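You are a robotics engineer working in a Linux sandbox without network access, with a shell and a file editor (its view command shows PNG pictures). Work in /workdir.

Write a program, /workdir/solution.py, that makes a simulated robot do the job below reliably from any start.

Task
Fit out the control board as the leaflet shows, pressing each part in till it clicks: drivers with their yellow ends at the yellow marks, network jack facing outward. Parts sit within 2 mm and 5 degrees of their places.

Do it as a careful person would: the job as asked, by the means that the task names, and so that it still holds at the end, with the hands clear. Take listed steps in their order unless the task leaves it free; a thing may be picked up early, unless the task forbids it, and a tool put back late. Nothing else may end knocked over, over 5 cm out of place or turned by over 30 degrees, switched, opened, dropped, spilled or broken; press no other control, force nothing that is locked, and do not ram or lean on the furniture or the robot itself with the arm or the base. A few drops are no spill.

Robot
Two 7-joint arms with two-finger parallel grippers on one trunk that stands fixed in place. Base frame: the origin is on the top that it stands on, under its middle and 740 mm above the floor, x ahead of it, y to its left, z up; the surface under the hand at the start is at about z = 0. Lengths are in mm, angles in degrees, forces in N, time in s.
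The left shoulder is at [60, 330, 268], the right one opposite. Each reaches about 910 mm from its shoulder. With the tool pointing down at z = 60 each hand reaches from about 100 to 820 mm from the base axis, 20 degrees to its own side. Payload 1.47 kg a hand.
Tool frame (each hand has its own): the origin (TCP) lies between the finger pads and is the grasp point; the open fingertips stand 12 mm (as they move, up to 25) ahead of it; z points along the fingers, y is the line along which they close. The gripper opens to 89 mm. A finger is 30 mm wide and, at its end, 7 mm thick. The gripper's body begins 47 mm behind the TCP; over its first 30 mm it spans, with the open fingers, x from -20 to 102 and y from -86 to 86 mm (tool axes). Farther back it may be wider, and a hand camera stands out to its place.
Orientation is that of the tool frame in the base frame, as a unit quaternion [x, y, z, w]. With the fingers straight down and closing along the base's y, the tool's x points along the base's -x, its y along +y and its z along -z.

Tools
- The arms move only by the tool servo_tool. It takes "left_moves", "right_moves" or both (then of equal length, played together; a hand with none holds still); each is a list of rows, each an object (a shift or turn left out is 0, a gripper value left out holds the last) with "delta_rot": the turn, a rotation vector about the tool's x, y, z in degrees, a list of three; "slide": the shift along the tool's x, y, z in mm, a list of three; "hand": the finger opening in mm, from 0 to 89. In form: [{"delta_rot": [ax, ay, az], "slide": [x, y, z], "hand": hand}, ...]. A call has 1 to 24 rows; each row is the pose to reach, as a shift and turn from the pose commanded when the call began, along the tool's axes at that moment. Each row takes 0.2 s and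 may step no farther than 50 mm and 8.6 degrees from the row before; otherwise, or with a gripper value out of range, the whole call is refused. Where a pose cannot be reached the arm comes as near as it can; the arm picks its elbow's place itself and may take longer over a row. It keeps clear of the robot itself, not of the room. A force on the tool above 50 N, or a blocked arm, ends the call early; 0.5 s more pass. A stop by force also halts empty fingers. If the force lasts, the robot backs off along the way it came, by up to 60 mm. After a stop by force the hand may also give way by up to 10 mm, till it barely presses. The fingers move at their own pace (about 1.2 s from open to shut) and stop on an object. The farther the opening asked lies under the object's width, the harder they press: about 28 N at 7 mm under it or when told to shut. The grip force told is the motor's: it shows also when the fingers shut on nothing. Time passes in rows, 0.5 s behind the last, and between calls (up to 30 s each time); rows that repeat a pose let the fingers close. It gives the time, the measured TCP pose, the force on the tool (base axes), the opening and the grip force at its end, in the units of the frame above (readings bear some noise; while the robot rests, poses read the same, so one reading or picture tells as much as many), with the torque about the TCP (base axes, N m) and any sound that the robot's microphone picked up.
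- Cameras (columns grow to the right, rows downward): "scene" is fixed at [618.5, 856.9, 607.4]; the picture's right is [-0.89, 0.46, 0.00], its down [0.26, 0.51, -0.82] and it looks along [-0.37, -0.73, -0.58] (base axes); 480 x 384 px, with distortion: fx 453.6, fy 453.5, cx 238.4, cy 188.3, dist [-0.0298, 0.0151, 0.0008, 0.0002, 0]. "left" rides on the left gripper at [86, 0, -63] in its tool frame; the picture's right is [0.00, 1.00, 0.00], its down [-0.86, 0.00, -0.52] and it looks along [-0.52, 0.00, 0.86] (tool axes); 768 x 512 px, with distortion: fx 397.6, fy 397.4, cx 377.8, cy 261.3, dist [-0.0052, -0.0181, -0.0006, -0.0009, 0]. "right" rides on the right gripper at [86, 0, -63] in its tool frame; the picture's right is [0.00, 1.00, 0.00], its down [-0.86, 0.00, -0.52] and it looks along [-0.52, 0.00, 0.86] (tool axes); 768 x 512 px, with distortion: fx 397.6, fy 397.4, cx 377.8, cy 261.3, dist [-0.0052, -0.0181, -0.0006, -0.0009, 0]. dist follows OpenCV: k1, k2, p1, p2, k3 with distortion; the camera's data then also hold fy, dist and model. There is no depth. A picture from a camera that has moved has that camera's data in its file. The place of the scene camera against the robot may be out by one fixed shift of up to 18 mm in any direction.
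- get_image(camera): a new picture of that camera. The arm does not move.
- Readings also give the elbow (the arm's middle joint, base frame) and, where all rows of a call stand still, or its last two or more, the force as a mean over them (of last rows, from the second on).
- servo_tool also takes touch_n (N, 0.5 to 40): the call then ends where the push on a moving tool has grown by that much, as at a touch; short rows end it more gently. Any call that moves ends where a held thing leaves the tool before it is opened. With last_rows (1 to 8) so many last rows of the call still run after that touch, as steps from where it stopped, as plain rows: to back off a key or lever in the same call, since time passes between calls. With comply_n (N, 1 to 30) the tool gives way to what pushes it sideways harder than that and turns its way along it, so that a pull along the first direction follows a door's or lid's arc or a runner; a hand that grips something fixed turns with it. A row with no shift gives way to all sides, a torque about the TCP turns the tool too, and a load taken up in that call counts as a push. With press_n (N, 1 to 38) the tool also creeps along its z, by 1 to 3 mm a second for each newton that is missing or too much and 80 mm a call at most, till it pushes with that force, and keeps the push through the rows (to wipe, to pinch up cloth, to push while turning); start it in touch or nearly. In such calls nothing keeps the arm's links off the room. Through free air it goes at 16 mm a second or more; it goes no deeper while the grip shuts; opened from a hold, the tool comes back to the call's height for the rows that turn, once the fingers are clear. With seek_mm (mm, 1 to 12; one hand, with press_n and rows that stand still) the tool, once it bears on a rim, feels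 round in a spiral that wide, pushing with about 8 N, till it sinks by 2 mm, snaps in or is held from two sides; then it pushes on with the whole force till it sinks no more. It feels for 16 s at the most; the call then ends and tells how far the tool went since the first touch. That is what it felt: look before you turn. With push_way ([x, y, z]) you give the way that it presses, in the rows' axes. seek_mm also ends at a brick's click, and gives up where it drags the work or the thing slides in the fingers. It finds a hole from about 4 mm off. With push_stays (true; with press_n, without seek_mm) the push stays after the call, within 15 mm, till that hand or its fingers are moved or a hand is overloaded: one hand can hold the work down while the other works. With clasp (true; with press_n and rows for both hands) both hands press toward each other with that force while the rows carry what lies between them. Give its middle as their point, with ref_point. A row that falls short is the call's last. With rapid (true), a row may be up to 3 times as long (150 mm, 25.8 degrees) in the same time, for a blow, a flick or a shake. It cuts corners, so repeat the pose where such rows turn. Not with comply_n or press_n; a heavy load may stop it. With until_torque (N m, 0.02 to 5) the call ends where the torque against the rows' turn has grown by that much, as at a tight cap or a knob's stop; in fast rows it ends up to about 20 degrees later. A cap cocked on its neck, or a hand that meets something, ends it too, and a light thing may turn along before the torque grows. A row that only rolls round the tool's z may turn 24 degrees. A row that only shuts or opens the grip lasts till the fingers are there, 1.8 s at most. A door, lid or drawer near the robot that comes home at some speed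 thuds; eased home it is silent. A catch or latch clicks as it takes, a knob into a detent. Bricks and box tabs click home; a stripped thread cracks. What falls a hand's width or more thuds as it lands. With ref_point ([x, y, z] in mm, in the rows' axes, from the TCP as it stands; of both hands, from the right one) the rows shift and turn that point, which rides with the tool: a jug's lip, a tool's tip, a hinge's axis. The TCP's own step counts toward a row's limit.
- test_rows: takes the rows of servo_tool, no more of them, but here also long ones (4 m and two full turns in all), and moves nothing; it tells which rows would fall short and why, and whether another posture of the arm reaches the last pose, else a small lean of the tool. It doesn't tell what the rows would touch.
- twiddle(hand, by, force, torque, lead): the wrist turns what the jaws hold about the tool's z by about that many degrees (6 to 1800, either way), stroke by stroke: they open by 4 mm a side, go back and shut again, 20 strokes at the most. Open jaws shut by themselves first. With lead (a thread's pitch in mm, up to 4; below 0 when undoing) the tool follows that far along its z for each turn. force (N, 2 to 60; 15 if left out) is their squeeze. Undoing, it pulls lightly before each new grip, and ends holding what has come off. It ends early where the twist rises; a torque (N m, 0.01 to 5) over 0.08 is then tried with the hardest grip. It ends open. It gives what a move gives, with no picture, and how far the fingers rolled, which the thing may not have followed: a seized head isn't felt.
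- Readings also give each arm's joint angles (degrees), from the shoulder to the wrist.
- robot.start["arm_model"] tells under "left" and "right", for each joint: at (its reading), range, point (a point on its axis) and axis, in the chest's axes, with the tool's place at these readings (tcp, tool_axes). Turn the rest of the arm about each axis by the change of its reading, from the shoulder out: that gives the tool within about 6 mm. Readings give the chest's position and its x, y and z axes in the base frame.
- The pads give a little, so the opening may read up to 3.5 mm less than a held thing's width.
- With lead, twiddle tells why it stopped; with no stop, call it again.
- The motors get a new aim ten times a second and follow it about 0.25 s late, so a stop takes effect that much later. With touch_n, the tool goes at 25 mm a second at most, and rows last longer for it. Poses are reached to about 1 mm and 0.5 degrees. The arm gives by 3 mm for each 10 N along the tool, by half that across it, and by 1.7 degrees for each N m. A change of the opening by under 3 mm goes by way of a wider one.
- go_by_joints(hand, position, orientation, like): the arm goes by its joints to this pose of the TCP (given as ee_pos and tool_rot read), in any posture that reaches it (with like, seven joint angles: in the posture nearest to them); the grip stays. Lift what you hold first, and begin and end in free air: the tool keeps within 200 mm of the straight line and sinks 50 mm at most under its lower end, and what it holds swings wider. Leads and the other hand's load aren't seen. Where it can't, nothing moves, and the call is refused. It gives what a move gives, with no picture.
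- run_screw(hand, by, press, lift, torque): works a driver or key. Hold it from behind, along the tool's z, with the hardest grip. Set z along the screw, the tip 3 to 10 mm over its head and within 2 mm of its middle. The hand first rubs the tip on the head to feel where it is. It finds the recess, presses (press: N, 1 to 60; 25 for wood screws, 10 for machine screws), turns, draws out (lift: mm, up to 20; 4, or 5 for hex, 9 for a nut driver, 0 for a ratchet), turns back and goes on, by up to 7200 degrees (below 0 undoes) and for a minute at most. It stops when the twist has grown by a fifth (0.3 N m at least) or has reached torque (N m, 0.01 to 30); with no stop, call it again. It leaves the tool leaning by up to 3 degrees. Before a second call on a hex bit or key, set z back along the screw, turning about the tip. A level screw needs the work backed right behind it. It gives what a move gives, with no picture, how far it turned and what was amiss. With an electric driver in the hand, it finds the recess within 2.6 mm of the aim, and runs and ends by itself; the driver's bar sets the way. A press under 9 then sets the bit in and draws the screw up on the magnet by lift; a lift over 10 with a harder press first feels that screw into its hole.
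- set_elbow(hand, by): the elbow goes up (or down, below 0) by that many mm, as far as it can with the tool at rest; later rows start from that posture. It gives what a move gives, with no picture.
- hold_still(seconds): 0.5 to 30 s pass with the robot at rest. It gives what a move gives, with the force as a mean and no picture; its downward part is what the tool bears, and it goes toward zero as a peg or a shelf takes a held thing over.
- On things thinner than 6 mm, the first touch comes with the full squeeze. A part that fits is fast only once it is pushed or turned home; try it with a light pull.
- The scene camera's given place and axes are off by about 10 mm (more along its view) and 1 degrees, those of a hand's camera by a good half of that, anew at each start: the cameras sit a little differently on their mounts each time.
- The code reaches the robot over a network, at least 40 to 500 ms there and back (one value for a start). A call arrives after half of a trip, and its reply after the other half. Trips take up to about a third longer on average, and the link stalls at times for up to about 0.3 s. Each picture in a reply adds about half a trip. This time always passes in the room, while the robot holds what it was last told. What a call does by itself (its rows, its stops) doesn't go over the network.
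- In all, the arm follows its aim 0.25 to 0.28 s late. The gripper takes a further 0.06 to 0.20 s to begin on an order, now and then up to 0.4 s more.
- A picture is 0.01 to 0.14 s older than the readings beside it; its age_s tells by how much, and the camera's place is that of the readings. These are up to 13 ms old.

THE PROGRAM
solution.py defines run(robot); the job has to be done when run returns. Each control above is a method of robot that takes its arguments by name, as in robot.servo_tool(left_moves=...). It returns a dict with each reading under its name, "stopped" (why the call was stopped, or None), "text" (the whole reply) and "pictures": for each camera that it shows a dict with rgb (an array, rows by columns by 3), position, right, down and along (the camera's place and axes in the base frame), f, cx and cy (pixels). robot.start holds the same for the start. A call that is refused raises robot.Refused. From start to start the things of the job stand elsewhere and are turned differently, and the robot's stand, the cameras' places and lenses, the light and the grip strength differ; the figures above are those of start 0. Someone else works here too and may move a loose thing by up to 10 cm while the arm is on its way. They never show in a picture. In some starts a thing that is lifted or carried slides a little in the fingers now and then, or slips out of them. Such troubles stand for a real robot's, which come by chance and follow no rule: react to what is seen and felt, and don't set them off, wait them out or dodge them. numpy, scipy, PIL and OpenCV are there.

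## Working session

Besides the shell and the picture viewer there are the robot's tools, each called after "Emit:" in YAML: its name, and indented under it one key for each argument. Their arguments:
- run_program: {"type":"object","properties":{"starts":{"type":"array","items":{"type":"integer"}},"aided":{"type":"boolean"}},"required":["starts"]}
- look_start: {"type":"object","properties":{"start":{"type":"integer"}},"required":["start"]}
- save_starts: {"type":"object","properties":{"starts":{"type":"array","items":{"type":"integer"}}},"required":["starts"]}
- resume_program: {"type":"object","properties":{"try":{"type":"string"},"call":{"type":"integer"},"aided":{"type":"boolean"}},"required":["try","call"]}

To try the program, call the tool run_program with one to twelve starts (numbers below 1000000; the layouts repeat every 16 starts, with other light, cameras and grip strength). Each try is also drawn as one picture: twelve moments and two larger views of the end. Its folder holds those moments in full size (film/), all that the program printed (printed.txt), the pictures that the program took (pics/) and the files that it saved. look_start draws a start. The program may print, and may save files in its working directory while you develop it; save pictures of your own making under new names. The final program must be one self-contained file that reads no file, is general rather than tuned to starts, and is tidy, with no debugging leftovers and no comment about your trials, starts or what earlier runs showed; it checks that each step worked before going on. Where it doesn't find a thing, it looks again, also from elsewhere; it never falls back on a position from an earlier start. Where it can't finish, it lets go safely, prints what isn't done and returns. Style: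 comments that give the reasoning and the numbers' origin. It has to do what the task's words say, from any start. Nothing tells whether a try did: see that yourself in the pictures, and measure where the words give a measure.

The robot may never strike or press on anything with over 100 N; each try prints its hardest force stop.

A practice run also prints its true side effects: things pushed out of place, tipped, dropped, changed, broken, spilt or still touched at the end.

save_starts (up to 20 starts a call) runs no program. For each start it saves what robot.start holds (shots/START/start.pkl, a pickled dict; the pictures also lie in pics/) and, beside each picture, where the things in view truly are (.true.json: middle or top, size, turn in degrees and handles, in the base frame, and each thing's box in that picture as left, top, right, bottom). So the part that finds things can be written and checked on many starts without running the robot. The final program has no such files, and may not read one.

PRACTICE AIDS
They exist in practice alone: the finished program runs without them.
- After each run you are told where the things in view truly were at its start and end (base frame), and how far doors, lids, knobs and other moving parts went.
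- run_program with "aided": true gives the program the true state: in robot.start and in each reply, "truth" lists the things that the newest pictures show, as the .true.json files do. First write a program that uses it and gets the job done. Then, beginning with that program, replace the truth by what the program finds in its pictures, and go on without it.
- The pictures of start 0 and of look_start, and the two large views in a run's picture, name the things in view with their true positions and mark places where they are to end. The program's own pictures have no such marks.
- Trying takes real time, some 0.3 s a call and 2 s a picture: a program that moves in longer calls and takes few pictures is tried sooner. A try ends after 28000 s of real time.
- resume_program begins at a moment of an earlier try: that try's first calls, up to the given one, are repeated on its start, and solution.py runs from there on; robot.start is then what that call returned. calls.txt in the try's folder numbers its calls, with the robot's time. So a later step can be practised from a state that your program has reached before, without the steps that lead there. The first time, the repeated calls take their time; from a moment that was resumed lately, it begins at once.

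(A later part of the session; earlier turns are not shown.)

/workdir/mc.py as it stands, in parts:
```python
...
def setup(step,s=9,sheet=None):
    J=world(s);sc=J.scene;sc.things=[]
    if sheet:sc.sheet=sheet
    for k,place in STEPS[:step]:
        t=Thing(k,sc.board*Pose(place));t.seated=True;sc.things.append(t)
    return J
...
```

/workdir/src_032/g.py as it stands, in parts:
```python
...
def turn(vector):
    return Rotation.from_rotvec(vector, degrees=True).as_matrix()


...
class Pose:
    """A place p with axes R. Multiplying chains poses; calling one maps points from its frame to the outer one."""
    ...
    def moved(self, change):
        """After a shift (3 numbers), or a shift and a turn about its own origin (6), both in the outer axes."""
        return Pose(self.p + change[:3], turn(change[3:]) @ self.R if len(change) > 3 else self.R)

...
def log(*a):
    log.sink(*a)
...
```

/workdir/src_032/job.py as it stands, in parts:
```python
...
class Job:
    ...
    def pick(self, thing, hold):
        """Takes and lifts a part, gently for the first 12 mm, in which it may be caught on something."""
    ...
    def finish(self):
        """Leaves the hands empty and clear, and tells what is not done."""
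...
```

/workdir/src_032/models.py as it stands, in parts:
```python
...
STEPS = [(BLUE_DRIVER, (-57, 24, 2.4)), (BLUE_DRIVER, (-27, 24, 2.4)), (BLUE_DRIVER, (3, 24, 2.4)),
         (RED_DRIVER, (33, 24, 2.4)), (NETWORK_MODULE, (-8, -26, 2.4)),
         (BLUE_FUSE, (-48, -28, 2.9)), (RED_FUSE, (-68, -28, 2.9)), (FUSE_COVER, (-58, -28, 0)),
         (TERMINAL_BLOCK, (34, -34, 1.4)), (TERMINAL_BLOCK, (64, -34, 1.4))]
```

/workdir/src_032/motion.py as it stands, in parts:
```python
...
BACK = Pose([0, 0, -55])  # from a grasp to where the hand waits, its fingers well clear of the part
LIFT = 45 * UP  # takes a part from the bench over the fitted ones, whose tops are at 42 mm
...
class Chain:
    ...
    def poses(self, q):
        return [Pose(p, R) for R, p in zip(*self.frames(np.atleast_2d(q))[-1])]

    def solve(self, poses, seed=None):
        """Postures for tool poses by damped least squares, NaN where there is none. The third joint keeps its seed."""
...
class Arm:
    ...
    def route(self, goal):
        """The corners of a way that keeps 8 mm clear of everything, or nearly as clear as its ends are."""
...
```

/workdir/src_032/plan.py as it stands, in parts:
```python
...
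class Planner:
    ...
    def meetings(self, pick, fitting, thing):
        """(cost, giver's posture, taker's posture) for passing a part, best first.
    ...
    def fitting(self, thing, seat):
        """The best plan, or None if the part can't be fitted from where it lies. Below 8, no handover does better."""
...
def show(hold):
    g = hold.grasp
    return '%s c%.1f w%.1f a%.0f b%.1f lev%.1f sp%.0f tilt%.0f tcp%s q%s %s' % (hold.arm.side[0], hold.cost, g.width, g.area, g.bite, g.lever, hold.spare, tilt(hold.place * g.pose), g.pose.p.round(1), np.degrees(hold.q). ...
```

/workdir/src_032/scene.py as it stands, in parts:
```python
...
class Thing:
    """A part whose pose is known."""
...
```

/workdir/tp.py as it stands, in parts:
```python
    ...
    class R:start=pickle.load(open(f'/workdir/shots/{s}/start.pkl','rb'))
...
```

```bash
cd /workdir
cat > d65.py <<'E'
from mc import *
log.sink=lambda *a:0
J=setup(2,1);sc=J.scene;k,place=STEPS[2]
t=Thing(k,Pose([206,-57,10.9],turn([0,0,-120])@turn([180,0,0]))*Pose(-k.shape.middle));sc.things.append(t)
t0=time.time();p=J.planner.fitting(t,sc.board*Pose(place));print(p.cost,show(p.pick),show(p.fitting),time.time()-t0)
def way(arm,q0,q1,other,load,grasp):
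    arm.q,arm.load,arm.grasp,arm.opening=q0,load,grasp,grasp.width;t.held=True;arm.other.q=other
    try:
        c=[q0]+arm.route(q1);P=np.array([p.p for a,b in zip(c,c[1:]) for p in arm.chain.poses(np.linspace(a,b,12))])
        return '%d/%d'%(len(c)-1,P[:,2].max())
    except NoWay:return 'X'
    finally:arm.q,arm.load,t.held=arm.parking,None,False
g,k=p.pick.arm,p.fitting.arm
for c,qa,qb in islice(J.planner.meetings(p.pick,p.fitting,t),22):
    A,B=g.chain.poses(qa)[0],k.chain.poses(qb)[0];ba,bb=g.chain.solve([A*BACK],qa)[0],k.chain.solve([B*BACK],qb)[0];t0=time.time()
    print('%.1f'%c,A.p.round(),A.R[:,2].round(1),np.degrees(qa).round(),np.degrees(qb).round(),way(g,g.chain.solve([(t.pose*p.pick.grasp.pose).moved(LIFT)],p.pick.q)[0],qa,k.parking,t,p.pick.grasp),way(k,k.parking,bb,qa,None,p.fitting.grasp),way(g,ba,g.parking,qb,None,p.pick.grasp),way(k,qb,k.chain.solve([(p.fitting.place*p.fitting.grasp.pose).moved(LIFT)],p.fitting.q)[0],g.parking,t,p.fitting.grasp),'%.1fs'%(time.time()-t0))
E
python d65.py | sed 's/\. / /g; s/  */ /g'
```

```text
8.130578375783468 r c0.7 w20.4 a70 b7.8 lev0.2 sp5 tilt0 tcp[ 0 0 -11.2] q[ 62 -5 0 162 -0 23 2.] l c3.3 w14.0 a58 b6.3 lev0.3 sp3 tilt0 tcp[ 0 -10.2 40.1] q[ 22 -8 0 158 -0 29 157.] 12.52796220779419
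3.1 [131 -81 153.] [0.9 0.3 0.1] [135 16 0 159 -63 99 -71.] [ 40 30 0 118 59 101 51.] 3/272 1/391 X 1/149 1.8s
```

```bash
cd /workdir && wc -l src/*.py && cat src/motion.py
```

```text
    80 src/edges.py
   217 src/g.py
   499 src/job.py
   144 src/models.py
   348 src/motion.py
   372 src/plan.py
   321 src/scene.py
   310 src/vision.py
  2291 total
from g import *

# ---------------------------------------------------------------------------------------------------------------------
# The arms. The robot does not keep clear of the room, nor one hand of the other, so all moves are checked here.
# ---------------------------------------------------------------------------------------------------------------------

BACK = Pose([0, 0, -55])  # from a grasp to where the hand waits, its fingers well clear of the part
LIFT = 45 * UP  # takes a part from the bench over the fitted ones, whose tops are at 42 mm
LOW = block(-2000, 2000, -2000, 2000, 0, 24)  # free moves stay above what may lie unseen on the bench


class Trouble(Exception):
    """A step did not work out."""


class NoWay(Trouble):
    """No way was found for a move; the arm is still in free air."""


def facing(heading, pitch=0.0):
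    """Tool axes with the fingers down, leaning toward the heading by the pitch."""
    return turn([0, 0, heading]) @ turn([0, -pitch, 0]) @ np.diag([-1.0, 1.0, -1.0])


def effort(a, b):
    """How far two postures are apart, in radians; the wrist's joints sweep less room, and count less."""
    return np.linalg.norm((a - b) * [1, 1, 1, 1, 0.5, 0.5, 0.3], axis=-1)


def tip(opening):
    """How far the fingertips are ahead of the TCP: they swing on 55 mm links, from 25 mm (at 16 mm open) to 12."""
    return np.sqrt(55 ** 2 - (opening / 2 - 8) ** 2) - 29.8


FINGERS, PALM, IN_SIGHT = np.s_[:6], np.s_[6:], np.s_[:-2]  # of a hand's solids; the last two are its own camera


@cache
def hand_solids(opening, shut=None, margin=0.0):
    """A hand in the tool frame; with `shut`, all the room that the fingers sweep in closing to that width.

    The fingers are 30 mm wide and thicken from the tip in three stages; then come their links, the body, its plug
    and the camera on its bracket, as the data sheet and photos of the other hand give them.
    """
    inner, outer, front = (shut or opening) / 2, opening / 2, tip(max(shut or opening, 16))
    half = 15 + margin
    fingers = [block(-half, half, side * inner, side * (outer + thick + margin), front - far, front - near)
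               for side in (-1, 1) for near, far, thick in ((0, 5, 8), (5, 14, 10.5), (14, 38, 13))]
    links = [rod((0, side * (outer + 12), front - 40), (0, side * (outer + 32), front - 68), 14) for side in (-1, 1)]
    return np.array(fingers + links + [block(-22, 22, -38, 38, -165, -62, 16), block(-55, -33, -20, 20, -125, -80, 3),
                                       block(72, 108, -19, 19, -105, -62, 3), rod((35, 0, -122), (85, 0, -92), 10)])


class Chain:
    """An arm's joints and links, from the robot's own model of it. Postures q come in stacks."""

    def __init__(self, model, chest):
        self.at = np.radians(model['at'])
        # 5 degrees short of the stops, and with elbow and wrist bent: straight ones have no defined way to move.
        self.limits = np.radians(model['range']).T + np.radians([[5], [-5]])
        self.limits[0, [3, 5]] = np.radians([38, 14])
        self.points, self.axes = np.array(model['point']) + chest, unit(model['axis'])
        tool_axes = Rotation.from_matrix(np.array(model['tool_axes']).T).as_matrix()
        self.tool = Pose(np.array(model['tcp']) + chest, tool_axes)
        self.crosses = np.array([np.cross(np.eye(3), axis) for axis in self.axes])
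        # The column that it stands on, then (joint before it, solid) for shoulder, upper arm, elbow, forearm, wrist
        # and flange. The radii enclose the housings.
        P, A, z = self.points, self.axes, self.tool.R[:, 2]
        x, y = P[0, :2]
        self.column = np.array([rod((x, y, 0), P[0], 52), block(x - 45, x + 45, y - 45, y + 45, -20, -8, 22)])
        self.links = [(1, rod(P[1] - 70 * A[1], P[1] + 70 * A[1], 60)), (2, rod(P[1], P[2], 58)),
                      (3, rod(P[3] - 50 * A[3], P[3] + 50 * A[3], 58)), (3, rod(P[3], P[4], 70)),
                      (5, rod(P[5] - 45 * A[5], P[5] + 45 * A[5], 50)), (5, rod(P[6] - 30 * z, P[6] - 105 * z, 48))]

    def frames(self, q):
        """(R, p) by which what follows each joint has moved from the model's posture; last, the tool's pose."""
        R, p, out = np.tile(np.eye(3), (len(q), 1, 1)), np.zeros((len(q), 3)), []
        for angle, K, point in zip((q - self.at).T, self.crosses, self.points):
            on_axis = R @ point + p
            R = R @ (np.eye(3) + np.sin(angle)[:, None, None] * K + (1 - np.cos(angle))[:, None, None] * (K @ K))
            p = on_axis - R @ point
            out.append((R, p))
        return out + [(R @ self.tool.R, R @ self.tool.p + p)]

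    def poses(self, q):
        return [Pose(p, R) for R, p in zip(*self.frames(np.atleast_2d(q))[-1])]

    def solve(self, poses, seed=None):
        """Postures for tool poses by damped least squares, NaN where there is none. The third joint keeps its seed."""
        goal_p, goal_R = np.array([pose.p for pose in poses]), np.array([pose.R for pose in poses])
        if seed is None:  # elbow up, hand down, turned toward where the wrist will be, 215 mm behind the TCP
            wrist = goal_p - 215 * goal_R[:, :, 2] - self.points[0]
            q = np.tile([0, 0, 0, 1.7, 0, 1.4, 0], (len(poses), 1))
            q[:, 0] = np.arctan2(wrist[:, 1], wrist[:, 0]) * self.axes[0, 2]
        else:
            q = np.array(np.broadcast_to(seed, (len(poses), 7)))
        todo = np.arange(len(q))
        for _ in range(30):  # 300 mm, about a link's length, weigh as much as a radian
            frames = self.frames(q[todo])
            R, p = frames[-1]
            turns = Rotation.from_matrix(goal_R[todo] @ R.transpose(0, 2, 1)).as_rotvec()
            miss = np.c_[(goal_p[todo] - p) / 300, turns]
            axes = np.stack([F @ axis for (F, _), axis in zip(frames, self.axes)], 1)
            points = np.stack([F @ point + t for (F, t), point in zip(frames, self.points)], 1)
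            J = np.concatenate([np.cross(axes, p[:, None] - points) / 300, axes], 2)
            J[:, 2] = 0
            step = np.linalg.solve(J @ J.transpose(0, 2, 1) + 1e-3 * np.eye(7), J @ miss[:, :, None])[..., 0]
            new = q[todo] + step / np.maximum(1, np.abs(step[:, :6]).max(1, keepdims=True) / 0.5)
            new[:, :6] = np.clip(new[:, :6], *self.limits[:, :6])
            q[todo] = new
            todo = todo[np.abs(miss).max(1) > 1e-3]
            if not len(todo):
                break
        if seed is None:
            q[:, 6] = (q[:, 6] + np.pi) % (2 * np.pi) - np.pi
        q[todo] = np.nan
        q[np.abs(q[:, 6]) > self.limits[1, 6]] = np.nan
        return q

    def solids(self, q, hand):
        frames = self.frames(np.atleast_2d(q))
        links = [carried(solid, *frames[k]) for k, solid in self.links]
        return np.concatenate(links + [carried(hand, *frames[-1])], 1)


class Arm:
    """One arm: its readings, the pose last commanded (aim), its load and how it holds that (grasp)."""

    def __init__(self, robot, side, scene, parking):
        self.robot, self.side, self.scene, self.parking = robot, side, scene, np.radians(parking)
        self.chain = Chain(robot.start['arm_model'][side], np.array(robot.start['chest position']))
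        self.other = self.load = self.grasp = self.table = None
        self.clicked = False
        self.read(robot.start)
        self.aim = self.pose
        self.camera, self.mount = self.pose.inv() * View(robot.start['pictures'][side]).told, Pose()

    def read(self, reply):
        place, rotation, joints, self.force, opening = (np.array(reply[f'{self.side}_{name}'], float) for name in (
            'ee_pos', 'tool_rot', 'joint angles', 'ft_force', 'grip_width'))
        self.pose, self.q = Pose(place, Rotation.from_quat(rotation).as_matrix()), np.radians(joints)
        self.opening, self.stopped = float(opening), reply.get('stopped')
        self.clicked = self.clicked or any(sound in reply['text'] for sound in ('snap', 'click'))
        if self.load:
            self.load.pose = self.pose * self.grasp.pose.inv()

    def hand(self):
        """The hand's solids with its load."""
        solids = hand_solids(round(self.opening))
        return np.vstack([solids, placed(self.load.shape.bulk, self.grasp.pose.inv())]) if self.load else solids

    def body(self, q=None, hand=None):
        q, hand = self.q if q is None else q, self.hand() if hand is None else hand
        return np.vstack([self.chain.column, self.chain.solids(q, hand)[0]])

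    def surroundings(self, without=()):
        """What is in the way once the other arm is parked."""
        return np.vstack([self.scene.obstacles(without), self.other.body(self.other.parking, hand_solids(60))])

    def room_for(self, q, obstacles, hand=None):
        """Each posture's gap to the obstacles, and that of wrist and hand to the arm's own column and upper arm."""
        q = np.atleast_2d(q)
        gaps, solved = np.full(len(q), -np.inf), np.isfinite(q[:, 0])
        if solved.any():
            solids = self.chain.solids(q[solved], self.hand() if hand is None else hand)
            own = np.concatenate([solids[:, :2], np.tile(self.chain.column, (len(solids), 1, 1))], 1)
            gaps[solved] = np.minimum(clearance(solids, obstacles), clearance(solids[:, 4:], own))
        return gaps

    # Moves of the tool

    def send(self, poses, opening=None, **options):
        """Plays the poses as rows, 24 to a call; False if something stopped the hand."""
        for first in range(0, len(poses), 24):
            batch, rows = poses[first:first + 24], []
            for pose in batch:
                step = self.aim.inv() * pose
                rows.append({'slide': step.p.tolist(), 'delta_rot': step.since(Pose())[3:].tolist()})
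                if opening is not None:
                    rows[-1]['hand'] = float(np.clip(opening, 0, 89))
            self.read(self.robot.servo_tool(**{f'{self.side}_moves': rows}, **options))
            self.aim = self.pose if self.stopped else batch[-1]
            if self.stopped:
                return False
        return True

    def slide(self, goal, step=30.0, **options):
        """Straight to the goal, in rows within the limits of 50 mm and 8.6 degrees; False if something stopped it."""
        change = goal.since(self.aim)
        length = np.linalg.norm(change[:3])
        n = int(max(1, np.ceil(length / step), np.ceil(np.linalg.norm(change[3:]) / 8)))
        shares = np.arange(1, n + 1) / n
        if 'touch_n' in options and length > 4:  # a stop takes 0.25 s to act, so the last 3 mm go at 1 mm a row
            shares = np.r_[shares * (1 - 3 / length), 1 - np.array([2, 1, 0]) / length]
        return self.send([self.aim.moved(change * share) for share in shares], **options)

    def check(self, goal):
        if self.stopped or np.linalg.norm(self.pose.p - goal.p) > 5:
            self.aim = self.pose
            raise Trouble(f"the {self.side} hand did not arrive: {self.stopped or 'it fell short'}")

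    def line(self, goal, **options):
        """Straight to the goal, which it has to reach. Poses are met to 1 mm; a hand 2.5 mm off is sent the rest."""
        for _ in range(3):
            if not self.slide(goal, **options) or np.linalg.norm(self.pose.p - goal.p) < 2.5:
                break
            self.aim = self.pose
        self.check(goal)

    def settle(self, goal, within, **options):
        """The same, then closer by the readings. Part of each miss is scatter, so only two thirds are made up."""
        self.line(goal, **options)
        for _ in range(5):
            miss = self.pose.since(goal)
            if np.linalg.norm(miss[:3]) < within and np.linalg.norm(miss[3:]) < 0.4:
                break
            self.aim = self.aim.moved(0.65 * miss)
            self.send([goal, goal], **options)
            self.check(goal)

    def seek(self, force):
        """Presses straight down, feeling for the socket; returns how far the hand sank."""
        before = self.pose.p[2]
        if self.send([self.aim] * 3, press_n=force, seek_mm=4, push_way=(-self.aim.R[2]).tolist()):
            # The aim has crept down too, and lies deeper by the arm's give of 0.3 mm a newton.
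            self.aim = self.aim.moved(UP * (self.pose.p[2] - self.aim.p[2] - 0.3 * self.force[2]))
        return before - self.pose.p[2]

    def wipe(self, way, force):
        """Presses along the fingers, allowing 8 rows for the force to build up, and goes on pressing along a way."""
        self.send([self.aim.moved(way * max(row, 0) / 16) for row in range(-7, 17)], press_n=force)
        self.aim = self.pose

    def grip(self, opening):
        self.send([self.aim] * 2, opening)

    def let_go(self, opening):
        """Opens only as far as there is room, and backs off."""
        if self.load:
            self.load.held, self.load = self.other.load is self.load, None
        self.grip(opening)
        self.line(self.aim * BACK)

    def pinches(self, grasp):
        """Whether the opening fits the grasp; the pads give by up to 3.5 mm."""
        return max(grasp.width - 4, 0.5) < self.opening < grasp.width + 2

    def check_load(self):
        if not self.pinches(self.grasp):
            raise Trouble(f'the {self.load.kind.name} slipped out')

    # Moves by the joints: these keep the elbow where the model has it, as rows do not.

    def between(self, a, b):
        """Postures from one to the other, in steps of 12 mm and 5 degrees of the tool at most."""
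        poses = self.chain.poses(np.linspace(a, b, 9))
        steps = np.array([after.since(before) for before, after in zip(poses, poses[1:])])
        n = 8 * max(np.linalg.norm(steps[:, :3], axis=1).max() / 12, np.linalg.norm(steps[:, 3:], axis=1).max() / 5)
        return np.linspace(a, b, int(n) + 2)

    def detours(self, goal):
        """Postures to go by: drawn up, in, back or aside from either end, and folded high over the bench."""
        nodes = []
        for q in (self.q, goal):
            pose = self.chain.poses(q)[0]
            inward = unit((self.chain.points[0] - pose.p) * [1, 1, 0])
            shifts = [inward * back + UP * up for up, back in ((40, 0), (120, 0), (240, 0), (120, 100), (240, 150))]
            shifts += [-70 * pose.R[:, 2], -150 * pose.R[:, 2]]
            nodes += list(self.chain.solve([pose.moved(shift) for shift in shifts], q))
            nodes += [q + np.eye(7)[0] * np.radians(angle) for angle in (-20, 20)]
        for base, roll in product((self.q[0], goal[0], (self.q[0] + goal[0]) / 2), (self.q[6], goal[6])):
            for shoulder, elbow in ((-30, 115), (-10, 80), (-45, 95)):
                nodes.append(np.r_[base, np.radians([shoulder, 0, elbow, 0, 180 - elbow - shoulder]), roll])
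        return np.array(nodes)

    def route(self, goal):
        """The corners of a way that keeps 8 mm clear of everything, or nearly as clear as its ends are."""
        if np.isnan(goal).any():
            raise NoWay(f'the {self.side} arm does not reach there')
        obstacles = np.vstack([self.scene.obstacles(), self.other.body(), LOW])
        need = np.clip(self.room_for([self.q, goal], obstacles).min() - 1.0, 0.0, 8.0)

        def free(a, b):  # out of a tighter place, it will do that the room only grows
            room = self.room_for(self.between(a, b), obstacles)
            return room[-1] > need and (room > np.minimum(need, np.maximum.accumulate(room) - 0.5)).all()

        if free(self.q, goal):
            return [goal]
        nodes = self.detours(goal)
        nodes = np.vstack([self.q, goal, nodes[self.room_for(nodes, obstacles) > need]])
        # Each corner costs a little too. Only the best way's legs are checked.
        cost, checked = effort(nodes[:, None], nodes) + 0.2, set()
        while True:
            total, before = dijkstra(cost, indices=0, return_predecessors=True)
            if np.isinf(total[1]):
                raise NoWay(f'the {self.side} arm finds no clear way')
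            way = [1]
            while way[0]:
                way.insert(0, before[way[0]])
            for leg in zip(way, way[1:]):
                if leg not in checked and not free(*nodes[list(leg)]):
                    cost[leg] = cost[leg[::-1]] = np.inf
                    break
                checked.add(leg)
            else:
                return list(nodes[way[1:]])

    def swing(self, q):
        """One leg. The robot keeps within 200 mm of the straight line, so a leg that bulges by 130 is halved."""
        halfway = (self.q + q) / 2
        middle, pose = self.chain.poses([halfway, q])
        chord = self.pose.p - pose.p
        if np.linalg.norm(np.cross(middle.p - pose.p, chord)) > 130 * np.linalg.norm(chord) + 1:
            self.swing(halfway)
            return self.swing(q)
        try:
            self.read(self.robot.go_by_joints(hand=self.side, position=pose.p.tolist(), like=np.degrees(q).tolist(),
                                              orientation=Rotation.from_matrix(pose.R).as_quat().tolist()))
            self.aim = pose
        except self.robot.Refused:  # a long leg is halved; a short one is played as rows, which leave the elbow alone
            log('refused', pose, np.degrees(q - self.q).round())
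            if np.abs(q - self.q).max() > 1.0:
                self.swing(halfway)
                return self.swing(q)
            if abs(q[2] - self.q[2]) > np.radians(10):
                raise NoWay(f'the robot finds no way for the {self.side} arm') from None
            self.send(self.chain.poses(self.between(self.q, q)[1:]))
        self.check(pose)

    def travel(self, goal):
        for corner in self.route(goal):
            self.swing(corner)

    def parked(self):
        return np.abs(self.q - self.parking).max() < 0.3

    def park(self):
        if not self.parked():
            self.travel(self.parking)

    def go(self, goal):
        """Travels with the other arm parked; if this one bars the other's way, it parks first."""
        try:
            self.other.park()
        except NoWay:
            self.park()
            self.other.park()
        self.travel(goal)
```

```bash
cd /workdir && cat src/plan.py
```

```text
from scene import *

# ---------------------------------------------------------------------------------------------------------------------
# Planning. Ways of doing a thing are compared by costs: about 1 for each notable drawback, such as a shallow bite.
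# ---------------------------------------------------------------------------------------------------------------------

# The tool's pose in the part's frame; the width between the pads, their area of contact (mm2), how deep the part lies
# between them, and how far that contact is off the part's axis. Grasps of one sort differ little.
Grasp = namedtuple('Grasp', 'pose width area bite lever sort')
# A grasp on a part in a place, with the fingers' spare room a side, the arm and its posture, and a level slide.
Hold = namedtuple('Hold', 'cost grasp place spare arm q way', defaults=(None, None, np.zeros(3)))
Plan = namedtuple('Plan', 'cost pick fitting')
LEANS = (0, -7, 7, -15, 15, -25, 25, -35, 35, -45, 45)
SPARES = {2.0: 2.0, 3.0: 0.7, 4.0: 0.2, 5.0: 0.0}  # their costs; the hand meets a pose to about 1 mm
SIDES = (Pose(), HALF_TURN)  # the same grasp, with the camera on the one side or the other


@cache
def thickness(shape, axis):
    """Points on a 0.5 mm grid across an axis, and at each the part's two ends along the axis."""
    across = np.delete(range(3), axis)
    grid = np.array(list(product(*(np.arange(shape.lo[:, k].min() + 0.25, shape.hi[:, k].max(), 0.5) for k in across))))
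    inside = ((grid[:, None] > shape.lo[:, across]) & (grid[:, None] < shape.hi[:, across])).all(2)
    grid, inside = grid[inside.any(1)], inside[inside.any(1)]
    return (np.insert(grid, axis, 0, 1), np.where(inside, shape.lo[:, axis], np.inf).min(1),
            np.where(inside, shape.hi[:, axis], -np.inf).max(1))


def pinches(shape, axis, z, offset, depths):
    """Grasps that close along an axis, the fingers pointing along z, set aside by an offset, their tips at depths."""
    cells, lo, hi = thickness(shape, axis)
    y = np.eye(3)[axis]
    x = np.cross(y, z)
    origin = (shape.middle @ x + offset) * x
    # The pads stop on the thickest spot that they cover or nearly cover, and touch what is within 0.8 mm of it.
    inside = np.minimum(15 - np.abs((cells - origin) @ x), depths[:, None] - cells @ z)
    low, high = np.where(inside > -0.7, lo, np.inf).min(1), np.where(inside > -0.7, hi, -np.inf).max(1)
    touched = (inside > 0) & (lo < low[:, None] + 0.8) & (hi > high[:, None] - 0.8)
    bites, areas = (inside * touched).max(1), touched.sum(1) / 4
    for k in np.flatnonzero((bites > 1.6) & (areas > 7.5)):  # less would be lost in the errors of eye and hand
        width = round(high[k] - low[k], 1)
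        pose = Pose(origin + (low[k] + high[k]) / 2 * y + (depths[k] - tip(max(width, 16))) * z, np.c_[x, y, z])
        lever = np.linalg.norm(cells[touched[k], :2].mean(0))
        yield Grasp(pose, width, areas[k], bites[k], lever, (axis, *z.round(2), round(offset / 8)))


def grasps(shape, pose, leans=LEANS, across=1.5, along=1.5):
    """The ways to take a part that lies so from within 50 degrees of above, the fingers 0.6 mm over its floor."""
    down, floor = -pose.R[2], pose(shape.corners)[:, 2].min() + 0.6
    for axis, y in enumerate(np.eye(3)):
        if abs(down @ y) > 0.75:
            continue
        for z in turn(np.outer(leans, y)) @ unit(down - (down @ y) * y):
            if down @ z <= 0.64:
                continue
            x, nearest = np.cross(y, z), (shape.corners @ z).min()
            offsets = np.arange(15 + np.ptp(shape.corners @ x) / 2 - 3, 2, -across)  # down to 3 mm of overlap
            for offset in np.r_[0, offsets, -offsets]:
                lowest = (pose((shape.middle @ x + offset) * x + shape.middle * y)[2] - 15 * abs(down @ x)
                          - (shape.bulk[12 + axis] + 12) * abs(down @ y))  # the fingers' lowest corner at depth 0
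                deepest = min((lowest - floor) / (down @ z), nearest + 14)
                if deepest > nearest + 1.6:
                    yield from pinches(shape, axis, z, offset, np.arange(deepest, nearest + 1.6, -along))


def tilt(tool):
    return np.degrees(np.arccos(np.clip(-tool.R[2, 2], -1, 1)))


def strain(q):
    """The cost of postures: a forearm rolled aside, an elbow or a wrist nearly straight."""
    return (0.3 * np.abs(q[..., 4]) + 2 * np.maximum(np.radians(75) - q[..., 3], 0)
            + 3 * np.maximum(np.radians(22) - q[..., 5], 0))


def pick_cost(grasp, lean):
    return 15 / min(grasp.area, 100) + 4 / min(grasp.bite, 8) + 0.025 * lean + 0.1 * abs(grasp.sort[-1])


def press_cost(grasp, lean):
    """Pressing asks more of a grasp than carrying, and would twist a part that is held off its axis."""
    return 60 / min(grasp.area, 140) + 8 / min(grasp.bite, 10) + 0.08 * lean + 0.2 * grasp.lever


def best(items):
    return min(filter(None, items), key=lambda item: item.cost, default=None)


def best_of_each(items, sort):
    """The cheapest item of each sort, in the order of their costs."""
    chosen = {}
    for item in sorted(items, key=lambda item: item.cost):
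        chosen.setdefault(sort(item), item)
    return list(chosen.values())


def hand_gaps(givers, taker, givers_part=FINGERS, takers_part=FINGERS):
    """The room between two hands on one part, each opened as far as it needs to come or go."""
    theirs = np.array([placed(hand_solids(grasp.width + 7, grasp.width)[givers_part], grasp.pose) for grasp in givers])
    return clearance(theirs, placed(hand_solids(taker.width + 8, taker.width)[takers_part], taker.pose), 6.0)


class Planner:
    def __init__(self, scene, arms):
        self.scene, self.arms, self.failures = scene, arms, []

    def fingered(self, options, thing, rating, sink=0.0):
        """For each (place, grasp) the hold with the most spare room, or None if the fingers have not 0.7 mm to spare.

        `sink` is how much lower they may come while pressing.
        """
        tools = [place * grasp.pose for place, grasp in options]
        obstacles = self.scene.obstacles([thing], fine=True)[1:]  # the grasps themselves keep off the bench
        todo, holds = np.array([k for k, tool in enumerate(tools) if tilt(tool) < 51], int), [None] * len(options)
        for spare, cost in SPARES.items():
            if not len(todo):
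                break
            hands = (hand_solids(options[k][1].width + 2 * spare, options[k][1].width, 0.5 * spare - 1) for k in todo)
            fingers = np.array([placed(hand[FINGERS], tools[k].moved(-sink * UP)) for hand, k in zip(hands, todo)])
            todo = todo[clearance(fingers, obstacles, 1.0) > 0.7]
            for k in todo:
                place, grasp = options[k]
                holds[k] = Hold(cost + rating(grasp, tilt(tools[k])), grasp, place, spare)
        return holds

    def reached(self, arm, holds, side, thing):
        """Each hold with the arm's posture, or None unless the arm gets there and away with 6 mm to spare."""
        if not holds:
            return []
        holds = [hold._replace(grasp=hold.grasp._replace(pose=hold.grasp.pose * side), arm=arm) for hold in holds]
        tools, obstacles = [hold.place * hold.grasp.pose for hold in holds], arm.surroundings([thing])
        palm = hand_solids(max(hold.grasp.width + 2 * hold.spare for hold in holds))[PALM]
        q = arm.chain.solve(tools)
        room = arm.room_for(q, obstacles, palm)
        for away in (lambda k: tools[k] * BACK, lambda k: tools[k].moved(holds[k].way + LIFT),
                     lambda k: tools[k].moved(holds[k].way)):
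            todo = np.flatnonzero(room > 6)
            if len(todo):
                postures = arm.chain.solve([away(k) for k in todo], q[todo])
                room[todo] = np.minimum(room[todo], arm.room_for(postures, obstacles, palm))
        todo, found = np.flatnonzero(room > 6), [None] * len(holds)
        if len(todo):
            # The robot itself may refuse to come within 35 mm of the other arm's column and shoulder.
            crowded = clearance(arm.chain.solids(q[todo], palm), arm.other.body(arm.other.parking)[:3], 40.0) < 35
            for k, cost in zip(todo, strain(q[todo]) + 15 / room[todo] - 0.5 + 3 * crowded):
                found[k] = holds[k]._replace(cost=holds[k].cost + cost + self.grudge(arm, tools[k]), q=q[k])
        return found

    def reached_by_any(self, holds, thing):
        return [hold for arm, side in product(self.arms, SIDES)
                for hold in self.reached(arm, holds, side, thing) if hold]

    def grudge(self, arm, tool):
        """What has failed is tried again only for lack of a better way."""
        return 2.0 * sum(who is arm and apart(old.p, tool.p) < 30 and np.abs(old.R - tool.R).max() < 0.2
                         for who, old in self.failures)

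    def picks(self, thing):
        """The holds on a part where it lies; for a pinned one, with the best slide that the fingers can follow."""
        options = [(thing.pose, grasp) for grasp in grasps(thing.shape, thing.pose)]
        holds = list(filter(None, self.fingered(options, thing, pick_cost)))
        if not holds or not self.scene.pinned(thing):
            return holds
        fingers = np.array([placed(hand_solids(hold.grasp.width)[FINGERS], hold.place * hold.grasp.pose)
                            for hold in holds])
        obstacles, todo, found = self.scene.obstacles([thing], fine=True)[1:], np.arange(len(holds)), []
        for cost, way in self.exits(thing)[:8]:
            free = todo
            for shift in np.linspace(0, way, int(np.linalg.norm(way) / 4) + 2):
                free = free[clearance(fingers[free] + np.pad(shift, (0, 13)), obstacles, 1.0) > 0.7]
            found += [holds[k]._replace(cost=holds[k].cost + cost, way=way) for k in free]
            todo = np.setdiff1d(todo, free)
        return found

    def exits(self, thing):
        """(cost, shift) of the straight, level slides that take a pinned part 4 mm clear of the PCB, best first."""
        board, bulk = placed(BOARD.solids, self.scene.board), placed(thing.shape.bulk, thing.pose)
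        others = np.vstack([self.scene.obstacles([thing, BOARD], fine=True)[1:], board[2:]])
        steps, ways = np.arange(0, 200, 2.0), []
        for direction in yaws(range(0, 360, 5))[:, 0]:
            bulks = shifted(bulk, np.outer(steps, direction))
            end = np.argmax(clearance(bulks, board[:1], 5.0) > 4)
            room = clearance(bulks[:end + 1], others, 4.0)
            if room.min() > min(room[0] - 0.3, 0.7):  # it may be touching something to begin with
                ways.append((steps[end] / 100 + 1 - room.mean() / 4, direction * steps[end]))
        return sorted(ways, key=lambda way: way[0])

    def direct(self, thing, seat, picks):
        """The best plan with one grasp for both, firm and upright enough to press with."""
        options = [(pick, way) for pick in picks for way in thing.kind.turns
                   if pick.grasp.area > 25 and tilt(seat * pick.grasp.pose) < 27]
        fittings = self.fingered([(seat * way, pick.grasp) for pick, way in options], thing, press_cost, sink=1.5)
        pairs = [Plan(pick.cost + fitting.cost, pick, fitting)
                 for (pick, _), fitting in zip(options, fittings) if fitting]
        pairs = best_of_each(pairs, lambda pair: (pair.pick.grasp.sort, pair.fitting.place.R[0, 0]))
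        plans = []
        for arm, side in product(self.arms, SIDES):  # the arm that is already out is preferred
            both = zip(self.reached(arm, [pair.pick for pair in pairs], side, thing),
                       self.reached(arm, [pair.fitting for pair in pairs], side, thing))
            plans += [Plan(pick.cost + fitting.cost + 0.2 * arm.parked(), pick, fitting)
                      for pick, fitting in both if pick and fitting]
        return best(plans)

    def handover(self, thing, seat, picks):
        """The best plan in which one hand picks the part up by a side or its pins and the other takes it by its top."""
        picks = best_of_each([pick for pick in picks if pick.grasp.pose.R[2, 2] > -0.6],
                             lambda pick: (pick.grasp.sort, round(pick.grasp.pose.inv().p[0], 1)))
        if not picks:
            return None
        options = [(seat * way, grasp) for grasp in grasps(thing.shape, seat, leans=[0], across=6, along=0.8)
                   if grasp.area > 40 and grasp.bite > 4 and grasp.lever < 4 for way in thing.kind.turns]
        pairs = []
        for fitting in filter(None, self.fingered(options, thing, press_cost, sink=1.5)):
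            gaps = hand_gaps([pick.grasp for pick in picks], fitting.grasp)
            pairs += [Plan(pick.cost + fitting.cost, pick, fitting) for pick, gap in zip(picks, gaps) if gap > 0.6]
        pairs = best_of_each(pairs, lambda pair: (pair.pick.grasp.sort[:-1], pair.fitting.grasp.sort[0],
                                                  pair.fitting.place.R[0, 0]))
        plans = []
        for arm in self.arms:
            givers = [self.reached(arm, [pair.pick for pair in pairs], side, thing) for side in SIDES]
            takers = [self.reached(arm.other, [pair.fitting for pair in pairs], side, thing) for side in SIDES]
            for pick, fitting in (both for one, other in product(givers, takers) for both in zip(one, other)):
                if pick and fitting and all(hand_gaps([pick.grasp], fitting.grasp, *parts)[0] > 5
                                            for parts in ((PALM, np.s_[:]), (np.s_[:], PALM))):
                    plans.append(Plan(pick.cost + fitting.cost + 1, pick, fitting))  # 1 for the handover itself
        # Finding a place to meet is slow, so it is done once for each way that the hands stand to each other.
        plans = best_of_each(plans, lambda plan: (
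            plan.pick.arm, *(plan.pick.grasp.pose.R.T @ plan.fitting.grasp.pose.R).round(2).ravel()))
        found = []
        for cost, pick, fitting in plans[:16]:
            if not found or cost < best(found).cost:
                meetings = islice(self.meetings(pick, fitting, thing), 1)
                found += [Plan(cost + more, pick, fitting) for more, _, _ in meetings]
        return best(found)

    def meetings(self, pick, fitting, thing):
        """(cost, giver's posture, taker's posture) for passing a part, best first.

        They are drawn round the way in which each hand leans from its own side. Low over bare bench and with short
        ways to and fro, a part that slips does not go far. Either hand must be able to back off with 22 mm to spare.
        """
        giver, taker, chance, n = pick.arm, fitting.arm, np.random.default_rng(0), 2000
        a, b = pick.grasp.pose.R[:, 2], fitting.grasp.pose.R[:, 2]
        toward = unit(taker.chain.points[0] - giver.chain.points[0])
        down = unit(a + b + 1e-3 * pick.grasp.pose.R[:, 1])  # the hands may point straight at each other
        level = Rotation.align_vectors([-UP, toward], [down, unit(a - b)])[0].as_matrix()
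        spots = self.free_spots(self.scene.board.p, [thing])[:80]
        R = yaws(chance.uniform(-110, 110, n)) @ turn(chance.normal(size=(n, 3)) * [20, 20, 0]) @ level
        p = spots[chance.integers(len(spots), size=n)] + chance.uniform(60, 190, n)[:, None] * UP
        places, obstacles = list(map(Pose, p, R)), np.vstack([self.scene.obstacles([thing]), LOW])
        qa, qb = (hold.arm.chain.solve([place * hold.grasp.pose for place in places]) for hold in (pick, fitting))
        costs = (strain(qa) + strain(qb) + 0.6 * (effort(qa, pick.q) + effort(qb, fitting.q)) + (p[:, 2] - 60) / 150
                 + (p[:, 0] < 130))  # between the robot's columns the ways in and out are narrow
        for k in np.argsort(costs)[:min(200, np.isfinite(costs).sum())]:
            sweeps = [np.vstack([q, hold.arm.chain.solve([places[k] * hold.grasp.pose * BACK], q)])
                      for hold, q in ((pick, qa[k]), (fitting, qb[k]))]
            rooms = (arm.room_for(mine, np.vstack([obstacles, arm.other.body(theirs[0], NOTHING)]), hand_solids(40))
                     for arm, mine, theirs in ((giver, *sweeps), (taker, *sweeps[::-1])))
            if all(room.min() > 22 for room in rooms):
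                yield costs[k], qa[k], qb[k]

    def fitting(self, thing, seat):
        """The best plan, or None if the part can't be fitted from where it lies. Below 8, no handover does better."""
        picks = self.picks(thing)
        plan = self.direct(thing, seat, picks)
        if plan is None or plan.cost > 8:
            plan = best([plan, self.handover(thing, seat, picks)])
        log('plan', thing.kind.name, plan and (round(plan[0], 1), show(plan[1]), show(plan[2])))
        return plan

    def free_spots(self, near, without):
        """Places with 100 mm of bare bench, first those that are near and where both arms work with ease."""
        spots = self.scene.cells(420) * [1, 1, 0]
        posts = shifted(block(-15, 15, -15, 15, 0, 100, 35), spots)
        spots = spots[clearance(posts, self.scene.obstacles(without)[1:], 5.0) > 0]
        reach = np.array([apart(spots, arm.chain.points[0]) for arm in self.arms])
        return spots[np.argsort(apart(spots, near) + 5 * np.abs(reach - np.clip(reach, 260, 560)).sum(0))]

    def set_down(self, arm, thing, grasp):
        """The best hold that puts a part on a free spot, so that it rests or else just as it hangs; or None."""
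        shape, spots = thing.shape, self.free_spots(thing.middle, [])[:8]
        hanging = facing(0) @ grasp.pose.R.T
        for ways in (rests(shape), [(hanging, -((shape.corners - shape.middle) @ hanging[2]).min())]):
            options = [(Pose(spot + (height + 0.6) * UP, yaw @ R) * Pose(-shape.middle), grasp)
                       for R, height in ways for spot in spots for yaw in yaws(range(0, 360, 30))]
            holds = list(filter(None, self.fingered(options, thing, lambda _, lean: 0.03 * lean)))
            if holds := list(filter(None, self.reached(arm, holds, Pose(), thing))):
                return min(holds, key=lambda hold: hold.cost + 0.2 * apart(spots, hold.place(shape.middle)).argmin())
        return None

    def shifting(self, thing):
        """(pick, set-down) that takes a part to a free spot, or None.

        A part pinned far in is only slid to the PCB's rim, where a better grasp has room; it has no set-down.
        """
        picks = self.reached_by_any(best_of_each(self.picks(thing), lambda pick: pick.grasp.sort), thing)
        for pick in sorted(picks, key=lambda pick: pick.cost)[:10]:
            inside = [shift for shift in np.linspace(0, pick.way, 50)
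                      if np.linalg.norm(shift) > 5 and self.scene.over_pcb(thing.middle + shift)]
            if inside:
                log('drag', thing.kind.name, show(pick), inside[-1])
                return pick._replace(way=inside[-1]), None
            if set_down := self.set_down(pick.arm, thing, pick.grasp):
                log('shift', thing.kind.name, show(pick), show(set_down))
                return pick, set_down
        return None

    def pushes(self, thing, heading):
        """(cost, grasp) for the shut fingers standing 2 mm behind a part.

        Either a finger's back (8 mm off the TCP) or both fingers' sides (15 mm) do the pushing. They reach to 1 mm
        over the part's floor, or to its middle, which may tip it over but needs less room between fitted parts.
        """
        bulk, heights = placed(thing.shape.bulk, thing.pose), {thing.floor + 1: 0.5}
        if thing.middle[2] > thing.floor + 5:
            heights[thing.middle[2]] = 1.5
        for height, aside, lean, (roll, front) in product(heights, (0, -4, 4), (0, 20, 35), ((0, 8), (90, 15))):
            edge = Pose([*thing.middle[:2], height], self.scene.board.R @ facing(heading) @ turn([lean, 0, 0]))
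            tool = edge * Pose([aside, -front, -tip(16)], turn([0, 0, roll]))
            back = np.outer(np.arange(0, -40, -1), unit(edge.R[:, 1] * [1, 1, 0]))
            behind = back[np.argmax(clearance(shifted(placed(hand_solids(0)[FINGERS], tool), back), bulk, 3.0) > 2)]
            cost = heights[height] + 0.1 * abs(aside) + 0.02 * lean + roll / 90
            yield cost, Grasp(thing.pose.inv() * tool.moved(behind), 0, 0, 0, 0, None)

    def presses(self, thing):
        """(cost, grasp) for the shut fingertips, 30 by 14 mm, lying flat on 30 mm2 or more of a part's top.

        They grip better than the bench does, so the part then follows them whichever way they go.
        """
        points, upward = thing.pose(thing.shape.skin[0]), thing.shape.skin[1] @ thing.pose.R[2]
        top = points[:, 2].max()
        upward = np.maximum(upward, 0) * (points[:, 2] > top - 1)
        for heading, x, y in product(range(0, 180, 30), (0, -9, 9, -17, 17), (0, -5, 5, -10, 10)):
            tool = Pose([*thing.middle[:2], top], self.scene.board.R @ facing(heading)) * Pose([x, y, -tip(16)])
            area = upward @ (np.abs(tool.inv()(points)[:, :2]) < (14, 6)).all(1)
            if area > 30:
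                yield 60 / area, Grasp(thing.pose.inv() * tool, 0, area, 0, 0, None)

    def nudging(self, thing):
        """A push or a drag with the shut fingers that takes a part to where there is more room round it, or None.

        If the part can't pass as it lies, it will do that the ball inside it can: what meets a corner turns aside.
        """
        ball = block(*thing.middle.repeat(2), thing.shape.bulk[12:15].min())[None]
        return self.best_nudge(thing, placed(thing.shape.solids, thing.pose)) or self.best_nudge(thing, ball)

    def best_nudge(self, thing, solids):
        obstacles = self.scene.obstacles([thing], fine=True)
        obstacles = obstacles[tops(obstacles) > thing.floor + 0.8]
        post = rod(thing.middle, thing.middle + 110 * UP, 0)[None]

        def finger_gaps(grasp, steps):
            return clearance(shifted(placed(hand_solids(0)[FINGERS], thing.pose * grasp.pose), steps), obstacles, 2.0)

        holds, presses = [], [press for press in self.presses(thing) if finger_gaps(press[1], np.zeros((1, 3)))[0] > 1]
        presses = sorted(presses, key=lambda press: press[0])[::len(presses) // 20 + 1]
        for heading in range(0, 360, 15):
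            steps = np.outer(np.arange(0, 120, 3), self.scene.board.R @ facing(heading)[:, 1])
            gaps = clearance(shifted(solids, steps), obstacles, 2.0)
            steps = steps[np.cumprod(gaps > min(gaps[0] - 0.3, 0.5)) > 0]  # it may be touching something to begin with
            room = clearance(shifted(post, steps), obstacles, 60.0)
            for cost, grasp in [*self.pushes(thing, heading), *presses] if room.max() > room[0] + 3 else []:
                gain = (room - room[0]) * np.cumprod(finger_gaps(grasp, steps) > 0.7)
                if gain.max() > 3:
                    holds.append(Hold(cost - gain.max() / 12, grasp, thing.pose, 0, way=steps[gain.argmax()]))
        return best(self.reached_by_any(holds, thing))
#DEV


def show(hold):
    g = hold.grasp
    return '%s c%.1f w%.1f a%.0f b%.1f lev%.1f sp%.0f tilt%.0f tcp%s q%s %s' % (hold.arm.side[0], hold.cost, g.width, g.area, g.bite, g.lever, hold.spare, tilt(hold.place * g.pose), g.pose.p.round(1), np.degrees(hold.q).round(), hold.way.round() if hold.way.any() else '')
```

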